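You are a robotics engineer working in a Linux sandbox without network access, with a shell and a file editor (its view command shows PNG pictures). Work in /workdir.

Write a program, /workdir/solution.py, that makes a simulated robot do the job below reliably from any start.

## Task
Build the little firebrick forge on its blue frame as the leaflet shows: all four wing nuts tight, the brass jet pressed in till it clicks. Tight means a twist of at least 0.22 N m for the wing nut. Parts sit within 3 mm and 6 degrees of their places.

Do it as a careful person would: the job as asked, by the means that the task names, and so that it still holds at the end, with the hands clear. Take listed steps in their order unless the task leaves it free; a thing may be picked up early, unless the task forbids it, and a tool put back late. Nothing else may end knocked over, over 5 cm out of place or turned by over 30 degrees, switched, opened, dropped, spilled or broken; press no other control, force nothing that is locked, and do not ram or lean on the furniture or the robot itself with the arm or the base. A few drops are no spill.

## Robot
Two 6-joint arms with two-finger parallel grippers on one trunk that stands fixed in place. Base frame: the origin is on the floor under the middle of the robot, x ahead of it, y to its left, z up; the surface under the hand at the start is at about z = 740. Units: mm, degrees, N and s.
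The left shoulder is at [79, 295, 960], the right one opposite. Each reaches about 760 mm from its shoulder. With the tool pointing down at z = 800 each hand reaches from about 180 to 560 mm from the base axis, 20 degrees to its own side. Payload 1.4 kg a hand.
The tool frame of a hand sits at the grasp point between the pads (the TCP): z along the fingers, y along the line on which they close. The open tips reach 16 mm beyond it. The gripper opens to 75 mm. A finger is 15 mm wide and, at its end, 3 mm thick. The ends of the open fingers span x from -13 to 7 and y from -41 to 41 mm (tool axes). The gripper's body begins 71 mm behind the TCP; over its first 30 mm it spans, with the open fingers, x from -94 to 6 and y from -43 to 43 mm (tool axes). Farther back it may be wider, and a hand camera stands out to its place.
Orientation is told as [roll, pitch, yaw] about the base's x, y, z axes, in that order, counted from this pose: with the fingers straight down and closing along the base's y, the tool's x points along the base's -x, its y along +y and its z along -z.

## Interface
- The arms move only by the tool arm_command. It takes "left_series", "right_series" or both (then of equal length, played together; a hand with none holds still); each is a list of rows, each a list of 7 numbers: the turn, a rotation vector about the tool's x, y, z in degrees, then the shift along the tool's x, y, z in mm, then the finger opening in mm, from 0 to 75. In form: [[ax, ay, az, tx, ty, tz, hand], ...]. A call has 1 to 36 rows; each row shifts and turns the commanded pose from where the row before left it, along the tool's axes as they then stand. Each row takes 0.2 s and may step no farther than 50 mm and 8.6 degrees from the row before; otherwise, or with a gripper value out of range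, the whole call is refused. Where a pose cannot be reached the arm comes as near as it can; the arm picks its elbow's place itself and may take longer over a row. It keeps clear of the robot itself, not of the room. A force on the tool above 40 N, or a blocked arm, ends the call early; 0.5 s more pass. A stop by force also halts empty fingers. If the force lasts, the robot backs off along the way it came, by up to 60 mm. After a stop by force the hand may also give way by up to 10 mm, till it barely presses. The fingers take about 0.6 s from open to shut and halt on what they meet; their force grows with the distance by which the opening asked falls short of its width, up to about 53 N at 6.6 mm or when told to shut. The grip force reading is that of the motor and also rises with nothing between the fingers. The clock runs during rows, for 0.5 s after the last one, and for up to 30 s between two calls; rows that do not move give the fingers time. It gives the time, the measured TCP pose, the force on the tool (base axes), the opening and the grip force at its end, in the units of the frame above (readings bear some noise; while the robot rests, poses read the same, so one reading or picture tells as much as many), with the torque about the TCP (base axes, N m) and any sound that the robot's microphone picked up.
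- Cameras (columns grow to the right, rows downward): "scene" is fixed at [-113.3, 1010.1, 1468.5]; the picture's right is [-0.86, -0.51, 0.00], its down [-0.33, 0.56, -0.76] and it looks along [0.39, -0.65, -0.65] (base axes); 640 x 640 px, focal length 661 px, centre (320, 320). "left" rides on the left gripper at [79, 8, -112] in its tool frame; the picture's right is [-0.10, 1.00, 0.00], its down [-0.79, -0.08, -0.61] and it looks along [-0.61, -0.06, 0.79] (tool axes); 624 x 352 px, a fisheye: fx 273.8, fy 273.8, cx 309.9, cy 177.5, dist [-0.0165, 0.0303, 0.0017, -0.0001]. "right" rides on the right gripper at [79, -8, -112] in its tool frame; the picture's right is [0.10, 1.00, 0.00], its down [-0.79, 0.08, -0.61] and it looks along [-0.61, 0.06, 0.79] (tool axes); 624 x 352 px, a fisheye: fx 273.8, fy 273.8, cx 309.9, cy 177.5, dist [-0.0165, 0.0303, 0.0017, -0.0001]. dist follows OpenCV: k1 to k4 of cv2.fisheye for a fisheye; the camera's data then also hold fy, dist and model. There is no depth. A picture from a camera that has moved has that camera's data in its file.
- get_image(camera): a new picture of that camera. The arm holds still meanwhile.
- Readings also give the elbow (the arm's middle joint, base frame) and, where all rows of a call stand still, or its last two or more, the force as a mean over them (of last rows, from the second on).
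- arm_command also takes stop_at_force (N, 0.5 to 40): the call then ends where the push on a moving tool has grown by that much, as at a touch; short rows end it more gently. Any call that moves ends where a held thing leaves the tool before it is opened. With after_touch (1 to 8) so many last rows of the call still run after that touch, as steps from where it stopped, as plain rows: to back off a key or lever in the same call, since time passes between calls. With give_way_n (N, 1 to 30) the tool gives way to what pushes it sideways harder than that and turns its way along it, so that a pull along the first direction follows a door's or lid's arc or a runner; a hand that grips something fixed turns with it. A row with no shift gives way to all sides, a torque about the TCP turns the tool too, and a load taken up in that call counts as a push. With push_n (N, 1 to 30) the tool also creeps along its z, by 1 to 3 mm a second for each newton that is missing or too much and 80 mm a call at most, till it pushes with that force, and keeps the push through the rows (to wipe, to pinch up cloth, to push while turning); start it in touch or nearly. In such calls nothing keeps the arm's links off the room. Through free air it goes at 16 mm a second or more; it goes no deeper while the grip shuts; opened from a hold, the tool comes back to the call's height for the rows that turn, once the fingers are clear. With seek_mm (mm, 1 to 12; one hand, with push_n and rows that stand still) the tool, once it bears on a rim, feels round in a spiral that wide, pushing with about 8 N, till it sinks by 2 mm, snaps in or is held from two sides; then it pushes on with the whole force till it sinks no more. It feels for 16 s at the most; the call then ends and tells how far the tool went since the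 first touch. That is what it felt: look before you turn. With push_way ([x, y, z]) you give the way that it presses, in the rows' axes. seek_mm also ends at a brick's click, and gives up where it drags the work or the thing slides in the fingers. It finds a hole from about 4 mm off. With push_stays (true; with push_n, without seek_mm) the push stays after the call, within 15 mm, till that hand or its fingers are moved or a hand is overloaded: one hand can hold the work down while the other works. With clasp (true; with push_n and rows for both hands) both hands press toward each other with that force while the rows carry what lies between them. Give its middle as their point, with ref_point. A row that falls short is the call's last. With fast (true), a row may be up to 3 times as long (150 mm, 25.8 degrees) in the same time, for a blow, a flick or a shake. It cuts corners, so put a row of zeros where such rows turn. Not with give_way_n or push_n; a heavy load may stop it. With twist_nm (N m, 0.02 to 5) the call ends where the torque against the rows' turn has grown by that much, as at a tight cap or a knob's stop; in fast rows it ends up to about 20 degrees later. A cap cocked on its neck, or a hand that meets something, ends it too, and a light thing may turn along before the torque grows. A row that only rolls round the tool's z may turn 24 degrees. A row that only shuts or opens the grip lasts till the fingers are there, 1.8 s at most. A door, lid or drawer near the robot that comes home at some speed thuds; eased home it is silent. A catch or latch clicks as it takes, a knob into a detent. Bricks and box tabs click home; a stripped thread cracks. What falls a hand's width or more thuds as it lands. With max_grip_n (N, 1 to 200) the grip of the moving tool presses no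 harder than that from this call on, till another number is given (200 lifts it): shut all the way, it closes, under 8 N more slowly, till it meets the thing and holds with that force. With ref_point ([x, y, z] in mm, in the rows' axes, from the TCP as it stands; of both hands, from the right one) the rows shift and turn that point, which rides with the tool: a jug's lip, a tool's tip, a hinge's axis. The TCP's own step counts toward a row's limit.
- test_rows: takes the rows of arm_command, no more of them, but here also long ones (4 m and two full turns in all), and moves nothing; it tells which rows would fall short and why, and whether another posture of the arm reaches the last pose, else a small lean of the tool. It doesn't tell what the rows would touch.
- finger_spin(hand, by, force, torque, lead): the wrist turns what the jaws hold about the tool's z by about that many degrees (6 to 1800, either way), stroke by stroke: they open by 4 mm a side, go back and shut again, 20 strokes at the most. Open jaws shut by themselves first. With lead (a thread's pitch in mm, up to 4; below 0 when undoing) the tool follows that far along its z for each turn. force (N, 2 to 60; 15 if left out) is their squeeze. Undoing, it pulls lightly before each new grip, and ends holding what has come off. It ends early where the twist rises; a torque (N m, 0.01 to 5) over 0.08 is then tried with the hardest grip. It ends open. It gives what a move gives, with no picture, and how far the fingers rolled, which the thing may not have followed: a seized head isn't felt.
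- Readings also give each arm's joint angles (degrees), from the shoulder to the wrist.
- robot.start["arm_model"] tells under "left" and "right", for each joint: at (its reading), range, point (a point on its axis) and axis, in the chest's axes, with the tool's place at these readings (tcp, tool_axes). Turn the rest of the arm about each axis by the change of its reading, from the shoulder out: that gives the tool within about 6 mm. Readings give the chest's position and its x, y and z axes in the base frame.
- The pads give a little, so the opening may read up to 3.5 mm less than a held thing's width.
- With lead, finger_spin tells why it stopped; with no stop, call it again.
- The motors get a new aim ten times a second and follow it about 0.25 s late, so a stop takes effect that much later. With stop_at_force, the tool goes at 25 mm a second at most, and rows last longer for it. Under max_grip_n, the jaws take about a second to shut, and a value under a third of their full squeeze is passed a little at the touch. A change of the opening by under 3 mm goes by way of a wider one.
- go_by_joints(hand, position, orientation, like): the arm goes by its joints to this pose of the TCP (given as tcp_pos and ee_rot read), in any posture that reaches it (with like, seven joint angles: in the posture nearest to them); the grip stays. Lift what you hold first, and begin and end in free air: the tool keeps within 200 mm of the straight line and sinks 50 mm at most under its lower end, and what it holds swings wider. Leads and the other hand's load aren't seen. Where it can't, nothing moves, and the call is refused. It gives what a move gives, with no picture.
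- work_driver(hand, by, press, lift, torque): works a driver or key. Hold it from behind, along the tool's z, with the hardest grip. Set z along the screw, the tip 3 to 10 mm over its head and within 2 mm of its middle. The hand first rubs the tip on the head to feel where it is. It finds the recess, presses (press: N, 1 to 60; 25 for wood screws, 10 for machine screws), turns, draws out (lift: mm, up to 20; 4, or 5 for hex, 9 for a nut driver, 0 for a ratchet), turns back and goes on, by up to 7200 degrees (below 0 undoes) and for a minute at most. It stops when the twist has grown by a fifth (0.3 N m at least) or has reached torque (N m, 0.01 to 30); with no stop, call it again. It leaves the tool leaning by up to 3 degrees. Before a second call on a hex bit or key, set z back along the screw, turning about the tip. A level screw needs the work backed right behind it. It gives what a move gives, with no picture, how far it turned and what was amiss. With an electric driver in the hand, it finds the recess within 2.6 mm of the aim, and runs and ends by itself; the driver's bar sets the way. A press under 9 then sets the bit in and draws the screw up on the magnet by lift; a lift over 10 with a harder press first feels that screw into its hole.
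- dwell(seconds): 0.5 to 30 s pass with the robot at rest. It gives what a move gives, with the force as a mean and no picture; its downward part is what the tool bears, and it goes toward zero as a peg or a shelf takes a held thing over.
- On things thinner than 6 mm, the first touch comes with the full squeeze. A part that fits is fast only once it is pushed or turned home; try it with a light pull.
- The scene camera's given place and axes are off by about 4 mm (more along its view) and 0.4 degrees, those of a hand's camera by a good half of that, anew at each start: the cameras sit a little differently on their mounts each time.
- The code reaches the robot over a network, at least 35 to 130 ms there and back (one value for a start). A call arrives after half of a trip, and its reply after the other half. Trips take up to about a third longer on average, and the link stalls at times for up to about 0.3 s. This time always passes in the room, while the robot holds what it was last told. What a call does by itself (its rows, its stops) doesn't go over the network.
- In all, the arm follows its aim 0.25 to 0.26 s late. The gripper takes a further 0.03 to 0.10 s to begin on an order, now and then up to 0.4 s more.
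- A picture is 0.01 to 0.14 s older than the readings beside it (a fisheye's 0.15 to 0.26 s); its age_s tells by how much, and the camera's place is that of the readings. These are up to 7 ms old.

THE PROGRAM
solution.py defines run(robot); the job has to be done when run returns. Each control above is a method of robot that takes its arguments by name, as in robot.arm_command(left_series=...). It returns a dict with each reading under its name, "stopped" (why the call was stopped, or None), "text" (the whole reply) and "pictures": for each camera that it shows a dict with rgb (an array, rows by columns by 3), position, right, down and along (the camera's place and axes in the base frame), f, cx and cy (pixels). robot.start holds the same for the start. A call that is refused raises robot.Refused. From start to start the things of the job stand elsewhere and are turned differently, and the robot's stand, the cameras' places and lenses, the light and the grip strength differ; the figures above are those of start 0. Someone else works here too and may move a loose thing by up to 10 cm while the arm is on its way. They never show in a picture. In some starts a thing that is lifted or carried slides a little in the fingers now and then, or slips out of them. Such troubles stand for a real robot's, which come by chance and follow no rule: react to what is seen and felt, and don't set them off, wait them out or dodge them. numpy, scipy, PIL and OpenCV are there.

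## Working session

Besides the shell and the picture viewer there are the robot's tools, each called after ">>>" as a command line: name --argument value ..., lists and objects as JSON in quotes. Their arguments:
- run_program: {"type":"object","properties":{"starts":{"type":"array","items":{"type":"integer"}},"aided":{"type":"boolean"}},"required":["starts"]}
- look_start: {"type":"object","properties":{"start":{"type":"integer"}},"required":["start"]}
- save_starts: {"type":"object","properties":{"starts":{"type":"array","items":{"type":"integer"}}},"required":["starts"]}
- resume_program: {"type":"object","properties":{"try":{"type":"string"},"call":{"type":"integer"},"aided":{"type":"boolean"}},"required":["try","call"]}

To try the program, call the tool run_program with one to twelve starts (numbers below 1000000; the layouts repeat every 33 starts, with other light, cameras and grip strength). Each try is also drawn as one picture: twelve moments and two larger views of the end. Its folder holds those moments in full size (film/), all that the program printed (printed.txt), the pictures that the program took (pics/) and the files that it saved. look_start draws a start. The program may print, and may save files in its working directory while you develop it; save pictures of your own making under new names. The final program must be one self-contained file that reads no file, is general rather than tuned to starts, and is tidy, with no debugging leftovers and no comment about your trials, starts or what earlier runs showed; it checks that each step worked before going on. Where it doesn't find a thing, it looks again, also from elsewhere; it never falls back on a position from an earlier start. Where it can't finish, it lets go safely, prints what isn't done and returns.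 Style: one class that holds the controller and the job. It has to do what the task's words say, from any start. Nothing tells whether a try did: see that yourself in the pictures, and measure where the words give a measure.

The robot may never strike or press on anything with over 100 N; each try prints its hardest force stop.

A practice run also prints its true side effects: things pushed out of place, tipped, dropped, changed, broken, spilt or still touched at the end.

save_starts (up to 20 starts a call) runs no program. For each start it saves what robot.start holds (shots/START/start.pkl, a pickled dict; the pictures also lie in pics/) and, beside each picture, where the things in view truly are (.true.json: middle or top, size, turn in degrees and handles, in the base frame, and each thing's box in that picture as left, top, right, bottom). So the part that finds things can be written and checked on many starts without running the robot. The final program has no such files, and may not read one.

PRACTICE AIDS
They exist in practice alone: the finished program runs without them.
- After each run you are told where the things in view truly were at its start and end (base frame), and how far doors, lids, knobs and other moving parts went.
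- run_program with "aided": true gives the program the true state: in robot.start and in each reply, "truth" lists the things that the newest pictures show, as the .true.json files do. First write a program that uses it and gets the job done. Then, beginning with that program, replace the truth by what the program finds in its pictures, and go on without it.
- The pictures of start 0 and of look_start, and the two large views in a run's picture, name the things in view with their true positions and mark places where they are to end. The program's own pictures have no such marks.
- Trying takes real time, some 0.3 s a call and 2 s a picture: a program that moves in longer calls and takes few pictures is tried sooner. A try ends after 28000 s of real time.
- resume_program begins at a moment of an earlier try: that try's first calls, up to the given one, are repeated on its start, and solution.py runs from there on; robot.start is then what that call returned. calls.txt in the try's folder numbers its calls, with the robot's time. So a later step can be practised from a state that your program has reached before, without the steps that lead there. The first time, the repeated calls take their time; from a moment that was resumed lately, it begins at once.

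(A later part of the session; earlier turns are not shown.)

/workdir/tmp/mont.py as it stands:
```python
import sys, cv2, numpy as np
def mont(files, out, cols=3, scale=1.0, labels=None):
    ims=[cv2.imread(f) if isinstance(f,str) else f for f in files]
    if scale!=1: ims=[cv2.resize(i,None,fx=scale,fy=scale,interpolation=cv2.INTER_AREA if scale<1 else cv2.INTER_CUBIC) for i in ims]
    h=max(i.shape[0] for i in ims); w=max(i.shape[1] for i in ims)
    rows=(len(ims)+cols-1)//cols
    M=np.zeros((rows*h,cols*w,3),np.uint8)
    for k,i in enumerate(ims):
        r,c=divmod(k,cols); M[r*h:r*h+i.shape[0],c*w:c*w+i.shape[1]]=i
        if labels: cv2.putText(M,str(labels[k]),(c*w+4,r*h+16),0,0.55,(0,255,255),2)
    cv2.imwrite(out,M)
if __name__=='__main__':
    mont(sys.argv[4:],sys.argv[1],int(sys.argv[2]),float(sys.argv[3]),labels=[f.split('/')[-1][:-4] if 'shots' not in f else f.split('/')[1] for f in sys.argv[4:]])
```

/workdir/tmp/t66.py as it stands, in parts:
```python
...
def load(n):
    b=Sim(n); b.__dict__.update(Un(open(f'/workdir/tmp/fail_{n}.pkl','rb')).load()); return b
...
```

View /workdir/runs/054_start360/film.png

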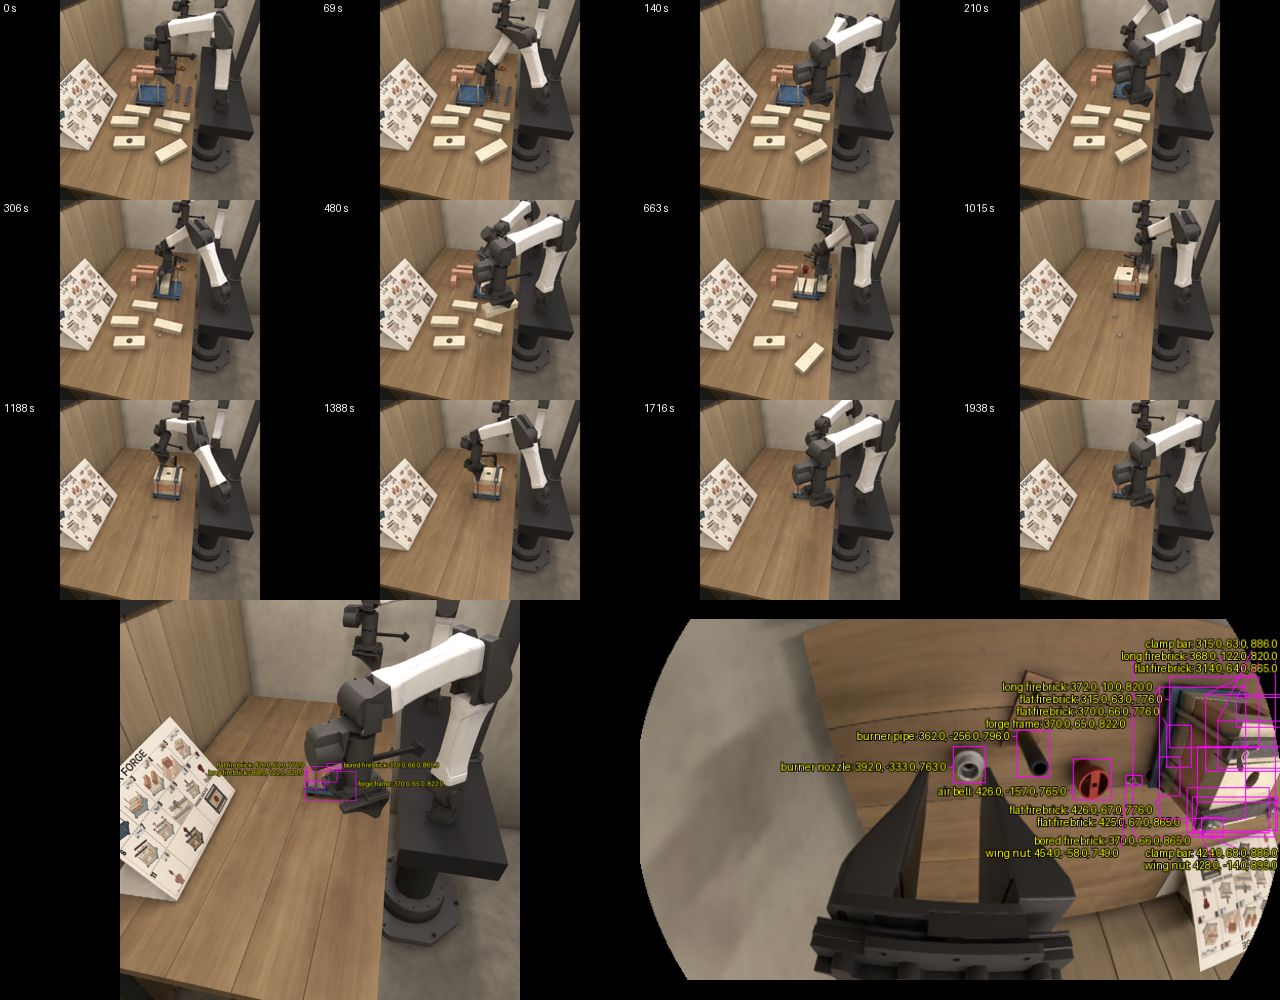

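View /workdir/runs/054_start350/film.png

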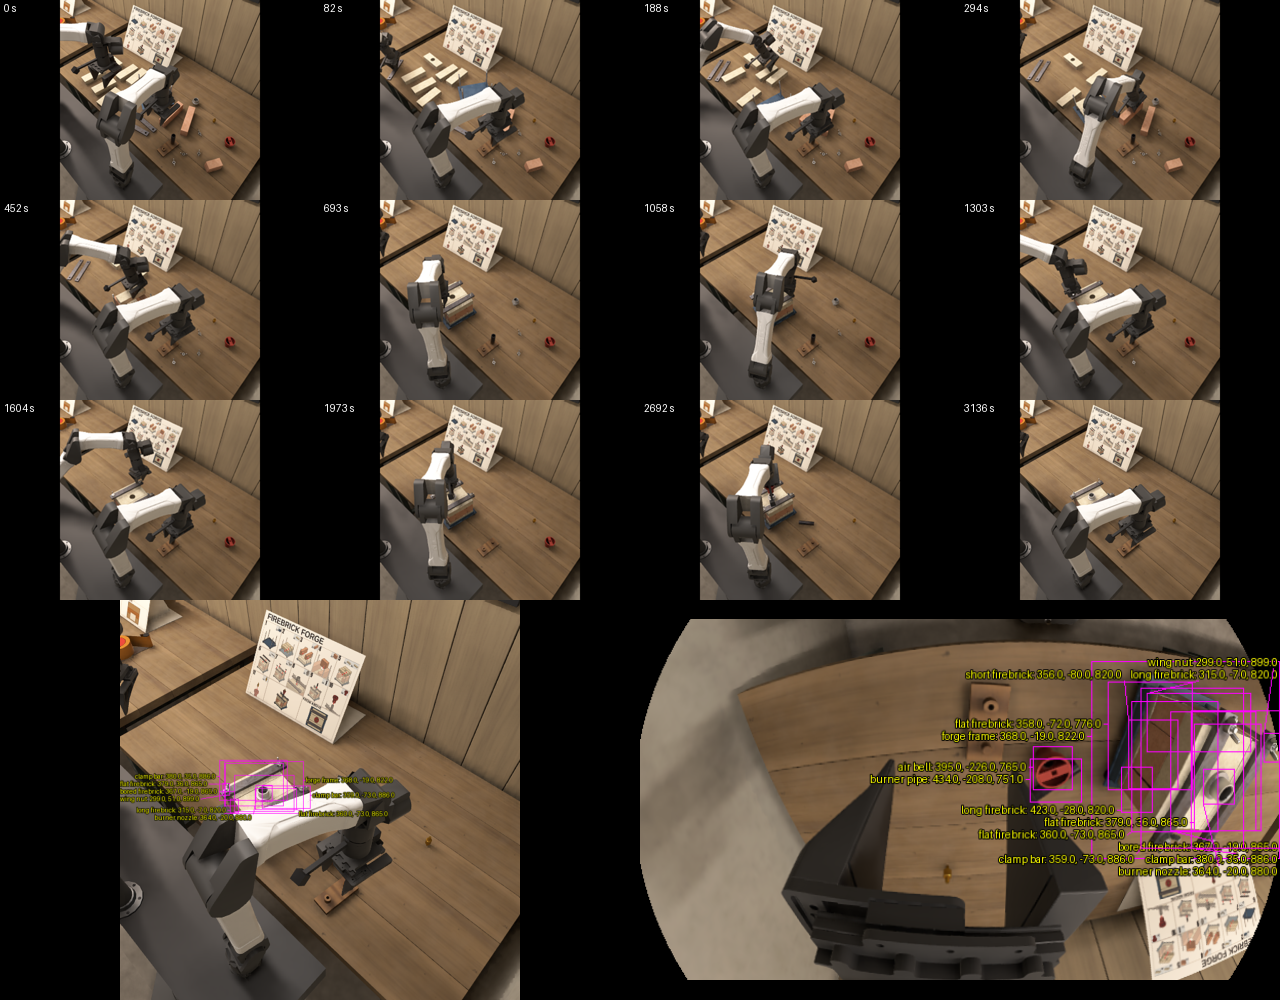

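```bash
cd /workdir && sed -n 95,280p src/e_filter.py; sed -n 1,125p src/f_find.py
```

```text
    @staticmethod
    def load_torques(arm, q):
        centre, weight = FINGERTIP, arm.burden
        if arm.held:
            form = SHAPES[arm.held.kind]
            centre, weight = apply(arm.held.pose, form.centre), form.weight + arm.burden
        return joint_torques(arm.base, q, apply(forward(arm.base, q), centre), -weight * EZ)

    def strain(self, arm):
        """How far the joints trail their command because of friction or of a touch."""
        return arm.lag + self.load_torques(arm, arm.q) / STIFFNESS

    @staticmethod
    def foot(arm):
        return shift(*arm.base) @ motion(arm.errors[FOOT]) @ shift(*-arm.base)

    def refresh(self, arm):
        """Works out where the tool truly is, and how that depends on the arm's errors."""
        load, strain = self.load_torques(arm, arm.q), self.strain(arm)
        touch = (np.clip(strain, -1.5 * FRICTION, 1.5 * FRICTION) - strain) * STIFFNESS
        torques = own_weight_torques(arm.base, arm.q) + load + touch
        q = (arm.q + arm.errors[OFFSET] + arm.errors[GIVE] * torques + arm.errors[PLAY]
             - TRAIL * np.clip(strain, -FRICTION, FRICTION))
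        arm.tool = self.foot(arm) @ forward(arm.base, q)
        J = jacobian(arm.base, q)
        arm.gain = np.hstack([J, J * torques, adjoint(inverse(arm.tool) @ shift(*arm.base)),
                              np.zeros((6, 6)), J])

    def where(self, body):
        """The pose of a thing, or of an arm's tool, in the base frame."""
        if body.kind == 'arm':
            return body.tool
        return self.where(body.parent) @ body.pose if body.parent else body.pose

    def gain(self, body):
        """How a body moves, in its own axes, with each number of the filter."""
        G = np.zeros((6, len(self.covariance)))
        if body is None:
            return G
        G[:, body.slots] = body.gain if body.kind == 'arm' else np.eye(6)
        if body.kind != 'arm':
            G += adjoint(inverse(body.pose)) @ self.gain(body.parent)
        return G

    def camera(self, arm):
        mount = CAMERA[arm.hand] @ motion(arm.errors[MOUNT])
        G = adjoint(inverse(mount)) @ self.gain(arm)
        G[:, arm.slots[MOUNT]] = np.eye(6)
        return arm.tool @ mount, G

    def learn(self, G, information, pull, noise=PICTURE_NOISE):
        """Takes in a measurement of the motion G x state, given in information form."""
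        shared = self.covariance @ G.T
        damping = np.linalg.inv(np.eye(6) + information @ (G @ shared + noise))
        change = shared @ damping @ pull
        self.covariance -= shared @ damping @ information @ shared.T
        self.covariance = (self.covariance + self.covariance.T) / 2
        for arm in self.arms:
            arm.errors += change[arm.slots]
            arm.tool = arm.tool @ motion(arm.gain @ change[arm.slots])
        for thing in self.things:
            thing.pose = thing.pose @ motion(change[thing.slots])

    def add_thing(self, kind, pose, doubt):
        thing = next(thing for thing in self.kit if thing.kind == kind and thing not in self.things)
        thing.fit = None
        self.things.append(thing)
        self.put(thing, pose, doubt)
        return thing

    def put(self, thing, pose, doubt, parent=None):
        """Forgets where a thing was and takes it to be at this pose on its parent."""
        thing.pose, thing.parent, thing.misses = pose, parent, 0
        thing.doubt, thing.freedom = np.zeros((6, 6)), np.ones(6)
        self.covariance[thing.slots] = self.covariance[:, thing.slots] = 0
        self.unsettle(thing, doubt)

    def unsettle(self, thing, doubt):
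        """Adds doubt about a thing: in the tool's axes if it is held, else in the base's."""
        level = shift(*SHAPES[thing.kind].centre)
        level[:3, :3] = self.where(thing)[:3, :3].T
        A = adjoint(inverse(thing.pose) @ shift(z=10) if thing.parent in self.arms else level)
        A = np.diag(thing.freedom) @ A
        self.covariance[np.ix_(thing.slots, thing.slots)] += A @ doubt @ A.T

    def attach(self, thing, parent):
        """From now on the thing moves with the parent: an arm, another thing or None."""
        pose = inverse(self.where(parent)) @ self.where(thing) if parent else self.where(thing)
        G = self.gain(thing) - adjoint(inverse(pose)) @ self.gain(parent)
        self.covariance[thing.slots] = G @ self.covariance
        self.covariance[:, thing.slots] = self.covariance @ G.T
        thing.pose, thing.parent = pose, parent

    # ------------------------------------------------------------ seeing

    def other(self, arm):
        return self.arms[arm is self.arms[0]]

    @staticmethod
    def hand_bodies(tool, opening):
        return [(PALM, tool)] + [(FINGERS[s], tool @ shift(y=s * opening / 2)) for s in FINGERS]

    def arm_bodies(self, arm):
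        """The shapes that an arm is made of, each with its pose."""
        return (self.hand_bodies(arm.tool, arm.opening) + [(CAMERA_ARM, arm.tool)]
                + list(zip(ARM_LINKS, link_poses(arm.base, arm.q)[1:4])))

    def make_view(self, arm, picture):
        """A picture together with the robot's state and the colours as against the table's."""
        camera = self.camera(arm)[0]
        view = Record(arm=arm, rgb=np.ascontiguousarray(picture['rgb']), lens=make_lens(picture),
                      reply=self.reply, aims=[a.aim for a in self.arms])
        self.place_view(view)
        pixels = np.mgrid[:view.lens.size[0]:8, :view.lens.size[1]:8].reshape(2, -1).T
        pixels = pixels[in_picture(view.lens, pixels)]
        ways = rays(view.lens, pixels)
        spots = ways * ((TABLE_Z - camera[2, 3]) / np.minimum(ways @ camera[2, :3], -.01))[:, None]
        bare = (self.table_margin(apply(camera, spots)) > 0) & ~hidden(spots, self.blockers(view))
        logs = np.log(view.rgb + np.float32(6))
        tones = cv2.blur(logs, (3, 3))[pixels[bare, 1], pixels[bare, 0]]
        if len(tones) > 40 or arm.wood is None:
            warmth = tones[:, 0] - tones[:, 2]
            wood = np.median(tones[warmth >= np.percentile(warmth, 60)], 0)
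            for _ in range(3):
                likeness = np.exp(-.5 * norm((tones - wood) @ TONE_AXES / (.25, .04, .06)) ** 2)
                wood = np.average(tones, 0, likeness + 1e-9)
            arm.wood = wood if arm.wood is None else (arm.wood + wood) / 2
        cells = ((logs - np.float32(arm.wood)) @ TONE_AXES - TONE_LOW) / TONE_STEP
        view.tones = (np.rint(cells).clip(0, TONE_CELLS - 1)
                      @ np.float32([TONE_CELLS ** 2, TONE_CELLS, 1])).astype(np.uint16)
        return view

    def place_view(self, view):
        arm = view.arm
        view.camera = self.camera(arm)[0]
        view.robot = ([(*body, 1.) for body in self.hand_bodies(arm.tool, arm.opening)]
                      + [(*body, 5.) for body in self.arm_bodies(self.other(arm))]
                      + [(TRUNK, np.eye(4), -13.)])

    def table_margin(self, points):
        """How far the points lie inside the table's edges."""
        x, y, table = points[..., 0], points[..., 1], self.table
        return np.min([x - table.front, table.back - x, y - table.right, table.left - y], 0)

    def blockers(self, view, *but):
        """All that can hide something in this view, in the camera's axes."""
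        bodies = view.robot + [(SHAPES[t.kind], self.where(t), -.8)
                               for t in self.things if t not in but]
        back = inverse(view.camera)
        return [(form, back @ T, grow) for form, T, grow in bodies]

    def sight_fingers(self, view):
        """Learns from the own fingers how the camera sits on the hand."""
        arm = view.arm
        for side, form in FINGERS.items():
            camera, G = self.camera(arm)
            finger_pose = shift(y=side * arm.opening / 2)
            M = inverse(camera) @ arm.tool @ finger_pose
            G = adjoint(inverse(finger_pose)) @ self.gain(arm) - adjoint(inverse(M)) @ G
            fit = fit_edges(view, form, M, G @ self.covariance @ G.T + 9 * PICTURE_NOISE, [])
            if fit and fit.met > .5:
                self.learn(G, fit.information, fit.pull, 9 * PICTURE_NOISE)

    def sight(self, view, thing, doubt=0 * SHOVE, enough=.45):
        """Fits a thing in a view and learns from it. Gives the fit, or None if out of sight."""
        self.place_view(view)
        form, M = SHAPES[thing.kind], inverse(view.camera) @ self.where(thing)
        middle, held = apply(M, form.centre), thing.parent in self.arms
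        if norm(middle) > 18 * form.radius or middle[2] < -form.radius:
            return None
        G = self.gain(thing) - adjoint(inverse(M)) @ self.camera(view.arm)[1]
        size_doubt = (7 / form.radius) ** 2 if held else .4 / form.radius
        ray = np.r_[inverse(M)[:3, 3] - form.centre, 0, 0, 0] * size_doubt
        before, noise = self.covariance.copy(), PICTURE_NOISE + np.outer(ray, ray)
        self.unsettle(thing, doubt)
        fit = fit_edges(view, form, M, G @ self.covariance @ G.T + noise, self.blockers(view, thing))
        if fit:
            fit.good &= fit.met > enough
        if fit and fit.good and (not held or fit.shown > .4):
            self.learn(G, fit.information, fit.pull, noise)
        else:
            self.covariance = before
        return fit

    # ------------------------------------------------------------ finding

    def of_kind(self, *kinds):
        return [thing for thing in self.things if thing.kind in kinds]

    def missing(self, *kinds):
        return sum(COUNTS[kind] for kind in kinds) - len(self.of_kind(*kinds))

    def remember(self):
        return (self.covariance.copy(), [arm.errors.copy() for arm in self.arms],
                {thing: thing.pose for thing in self.things})

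    def recall(self, memory):
        covariance, errors, poses = memory
        self.covariance, self.things = covariance.copy(), list(poses)
        for thing in poses:
            thing.pose = poses[thing]
        for arm, kept in zip(self.arms, errors):
            arm.errors = kept.copy()
            self.refresh(arm)

    def revisit(self, views):
        """Goes through earlier views, with the arms in the filter as they stood for each."""
        now = Record(reply=self.reply, aims=[arm.aim for arm in self.arms])
        for view in [*views, now]:
            for arm, aim in zip(self.arms, view.aims):
                arm.aim = aim
            self.take_readings(view.reply)
            if view is not now:
                yield view
                self.place_view(view)

    def sight_all(self, view):
        """Fits everything in the view: the largest first, and last what may have moved."""
        def rank(thing):
            away = norm(self.where(thing)[:3, 3] - view.camera[:3, 3])
            return thing.doubt.any(), away / SHAPES[thing.kind].radius

        log = []  # dev
        for thing in sorted(self.things, key=rank):
            held = thing.parent in self.arms
            if held and thing.parent is not view.arm:
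                continue
            before = self.remember() if thing.doubt.any() else None
            fit = self.sight(view, thing, thing.doubt + held * SLIP / 50)
            if fit and not fit.good and fit.count > 40:
                fit = self.sight(view, thing, SLIP if held else SHOVE + thing.doubt,
                                 .7 if thing in self.built and not before else .6)
                log.append('~')  # dev
            swung = thing.doubt[0, 0] >= SLIP[0, 0] / 4 if held else before and thing.kind == 'nut'
            if swung and fit and fit.met < .66 and fit.count > 40:
                fit = self.second_guess(view, thing, before, max(fit.met + .08, .64)) or fit
                log.append('?')  # dev
            thing.fit = fit
            if fit and (fit.good or fit.count > 25):
                thing.misses = 0 if fit.good else thing.misses + (fit.filled < .6)
                if before or held or not fit.good or thing.kind == 'frame':  # dev
                    log.append('%s%s %d %.2f %.2f' % (thing.kind, '' if fit.good else '!', fit.count, fit.met, fit.filled))  # dev
            thing.doubt *= not (held or fit and fit.good)
        self.trace('  see', *log)

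    def second_guess(self, view, thing, before, enough):
        """Tries a poorly fitting thing as if it had swung in the fingers or turned on the spot."""
        pose, pad = before[2][thing], shift(z=10)
        if thing.parent in self.arms:
            poses = pad @ turn('y', [-42, -28, -14, 0, 14, 28, 42]) @ inverse(pad) @ pose
            return self.best_fit(view, thing, poses, SLIP / 2, enough, before)
        poses = pose @ turn('z', np.arange(0, 180, 22.5))
        return self.best_fit(view, thing, poses, thing.doubt + spread(0, 0, 0, 10), enough, before)

    def best_fit(self, view, thing, poses, doubt, enough, before):
        """Fits a thing from each of the poses and learns from the best fit, if that is enough."""
        best, kept = None, self.remember()
        for pose in poses:
            self.recall(before)
            thing.pose = pose
            fit = self.sight(view, thing, doubt, enough)
            if fit and fit.good:
                best, kept, enough = fit, self.remember(), fit.met
        self.recall(kept)
        return best

    def put_as_seen(self, view, thing, pose):
        """Takes a thing to be about where it shows in the view, wherever that truly is."""
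        size, tipped_over = SHAPES[thing.kind].radius, lean(pose) > .01
        self.put(thing, pose, spread(60, .05 + tipped_over * size / 20, .03 + 4 * tipped_over,
                                     250 / size + 2))
        camera, G = self.camera(view.arm)
        M = inverse(camera) @ pose
        ray = unit(inverse(M)[:3, 3])
        self.learn(self.gain(thing) - adjoint(inverse(M)) @ G,
                   np.pad(np.eye(3) - np.outer(ray, ray), (0, 3)) / (2 + size / 40) ** 2, np.zeros(6))

    def confirm(self, thing, poses, views, belief=0.):
        """Tries the thing at each of the poses and keeps the one that the views bear out best."""
        before, best, enough = self.remember(), None, .5
        for pose in poses:
            middle, fits = apply(pose, SHAPES[thing.kind].centre), []
            showing = [view for view in views if in_picture(
                view.lens, project(view.lens, apply(inverse(view.camera), middle)))]
            showing.sort(key=lambda view: norm(view.camera[:3, 3] - middle))
            for view in self.revisit(showing[:7]):
                if not fits:
                    self.put_as_seen(view, thing, pose)
                fits.append(self.sight(view, thing))
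            met = ((sum(fit.met * fit.count for fit in fits if fit and fit.good) + 30 * belief)
                   / (sum(fit.count for fit in fits if fit) + 30))
            self.trace('confirm', thing.kind, pose[:2, 3], '%.2f' % met)
            if met > enough:
                best, enough = self.remember(), met
            self.recall(before)
        self.recall(best or before)
        return enough if best else 0

    def mask(self, views, *but):
        for view in views:
            view.free = uncovered(view, [(form, T, grow + 3)
                                         for form, T, grow in self.blockers(view, *but)])

    def top(self, thing):
        """The height of the face of a thing on which another can come to lie."""
        form = SHAPES[thing.kind]
        if thing.kind in ('frame', 'rest'):
            return self.where(thing)[2, 3] + form.solids[0, 2]
```

```bash
cd /workdir && cat > tmp/mm.py <<'E'
import sys,glob,cv2; sys.path.insert(0,'tmp')
from mont import mont
run,out,cols,sc=sys.argv[1],sys.argv[2],int(sys.argv[3]),float(sys.argv[4])
F=sorted(glob.glob(f'runs/{run}/pics/*.png'),key=lambda f:int(f.split('/')[-1].split('_')[0]))
N=[int(f.split('/')[-1].split('_')[0]) for f in F]
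L=[]
for w in eval(sys.argv[5]):
    f=next(f for f,n in zip(F,N) if n>=w)
    if f not in L: L.append(f)
mont([cv2.imread(f)[::-1,::-1].copy() for f in L],out,cols,sc,[f.split('/')[-1][:-4] for f in L])
E
python tmp/mm.py 054_start360 tmp/m.png 3 .85 '[1026,1030,1037,1039,1046,1048,1050,1052,1054,1063,1067,1069]'; python - <<'E'
import glob,json
F=sorted(glob.glob('runs/054_start350/pics/*.json'),key=lambda f:int(f.split('/')[-1].split('_')[0]))
print(' '.join('%s%s'%(f.split('/')[-1][:6],[round(x) for x in json.load(open(f))['position']]) for f in F if 1030<int(f.split('/')[-1].split('_')[0])<1330).replace(', ',','))
E
```

```text
1046_l[334,-6,983] 1059_l[349,68,983] 1070_l[336,-6,982] 1074_l[210,107,1025] 1076_l[208,107,999] 1113_l[184,38,997] 1117_l[357,82,1014] 1119_l[359,84,984] 1133_l[484,127,991] 1143_l[484,128,988] 1153_l[342,-31,986] 1157_l[209,108,1024] 1159_l[208,108,999] 1167_l[190,10,995] 1172_r[519,-260,866] 1176_r[522,-258,830] 1184_r[518,-258,859] 1186_r[284,-129,980] 1188_r[282,-126,957] 1190_r[284,-124,949] 1192_r[285,-124,949] 1194_r[284,-125,949] 1196_r[284,-125,949] 1198_r[284,-125,948] 1200_r[284,-125,949] 1204_r[286,-124,977] 1206_r[254,-324,943] 1209_r[252,-324,898] 1215_r[251,-325,942] 1217_r[297,-115,1064] 1220_r[296,-114,1040] 1222_r[294,-117,1027] 1224_r[295,-116,1028] 1226_r[295,-116,1028] 1228_r[294,-117,1027] 1230_r[294,-117,1027] 1232_r[294,-117,1027] 1236_r[298,-116,1069] 1238_r[442,-495,889] 1247_r[441,-494,848] 1257_l[160,387,1098] 1261_r[442,-494,881] 1263_r[426,-488,843] 1266_r[425,-489,812] 1271_r[420,-487,840] 1273_r[280,-133,1056] 1275_r[280,-129,1039] 1277_r[279,-130,1038] 1279_r[279,-130,1037] 1281_r[276,-135,1040] 1283_r[279,-133,1039] 1285_r[280,-134,1040] 1287_r[280,-137,1039] 1289_r[283,-135,1037] 1291_r[282,-138,1038] 1293_r[285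,-138,1038] 1295_r[287,-136,1039] 1297_r[284,-140,1040] 1299_r[288,-137,1039] 1301_r[288,-138,1039] 1303_r[287,-141,1038] 1305_r[290,-139,1038] 1307_r[288,-141,1037] 1309_r[291,-140,1037] 1312_r[290,-140,1037] 1314_r[287,-145,1038] 1316_r[292,-140,1038] 1318_r[286,-144,1032] 1320_r[290,-140,1019] 1322_r[288,-145,1031] 1324_r[292,-141,1018] 1326_r[289,-143,1030] 1328_r[292,-139,1020]
```

View /workdir/tmp/m.png

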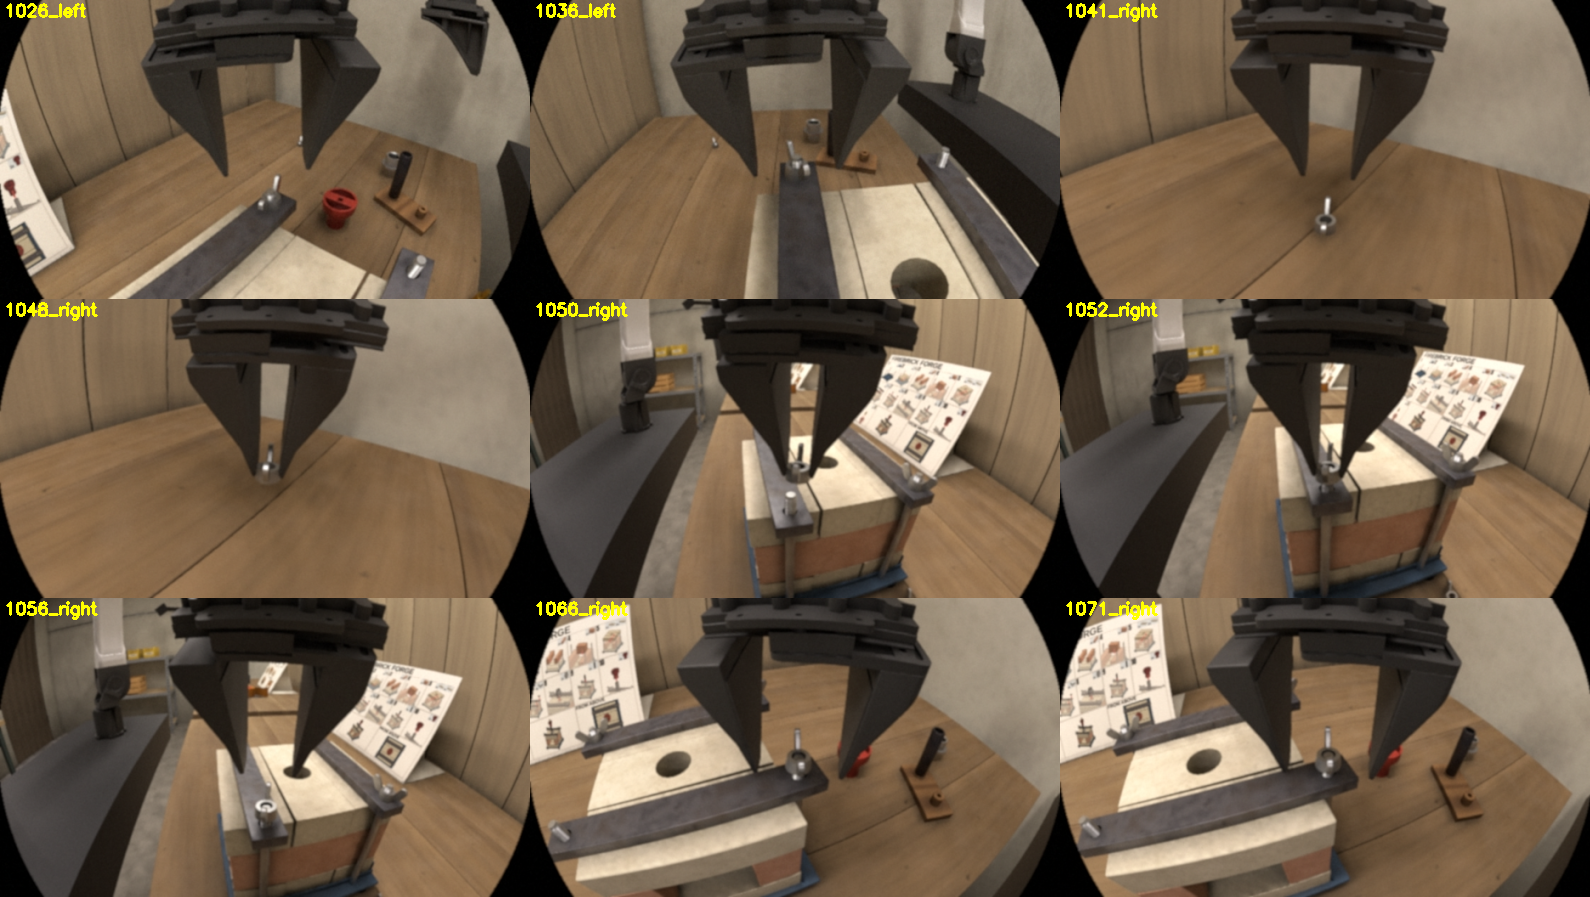

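```bash
cd /workdir && ls runs/054_start360/pics | grep png | sort -n | tail -48 | tr '\n' ' '; python tmp/mm.py 054_start360 tmp/m.png 3 .85 "[$(ls runs/054_start360/pics | grep png | sort -n | tail -45 | head -15 | cut -d_ -f1 | tr '\n' ',')]"; python tmp/mm.py 054_start350 tmp/m2.png 3 .85 '[1200,1204,1222,1232,1236,1238,1247,1271,1273,1275,1277,1281,1289,1301,1312,1318,1320,1324]'
```

```text
1056_right.png 1058_right.png 1060_right.png 1066_right.png 1071_right.png 1084_right.png 1088_right.png 1091_left.png 1095_right.png 1097_right.png 1100_left.png 1104_right.png 1106_right.png 1108_right.png 1111_right.png 1113_right.png 1116_left.png 1120_right.png 1122_right.png 1124_right.png 1126_right.png 1128_right.png 1131_left.png 1135_right.png 1137_right.png 1139_right.png 1141_right.png 1143_right.png 1146_left.png 1150_right.png 1153_right.png 1155_right.png 1157_right.png 1159_right.png 1162_left.png 1166_right.png 1168_right.png 1170_right.png 1172_right.png 1174_right.png 1177_left.png 1182_right.png 1184_right.png 1186_right.png 1188_right.png 1190_right.png 1193_left.png 1197_right.png 
```

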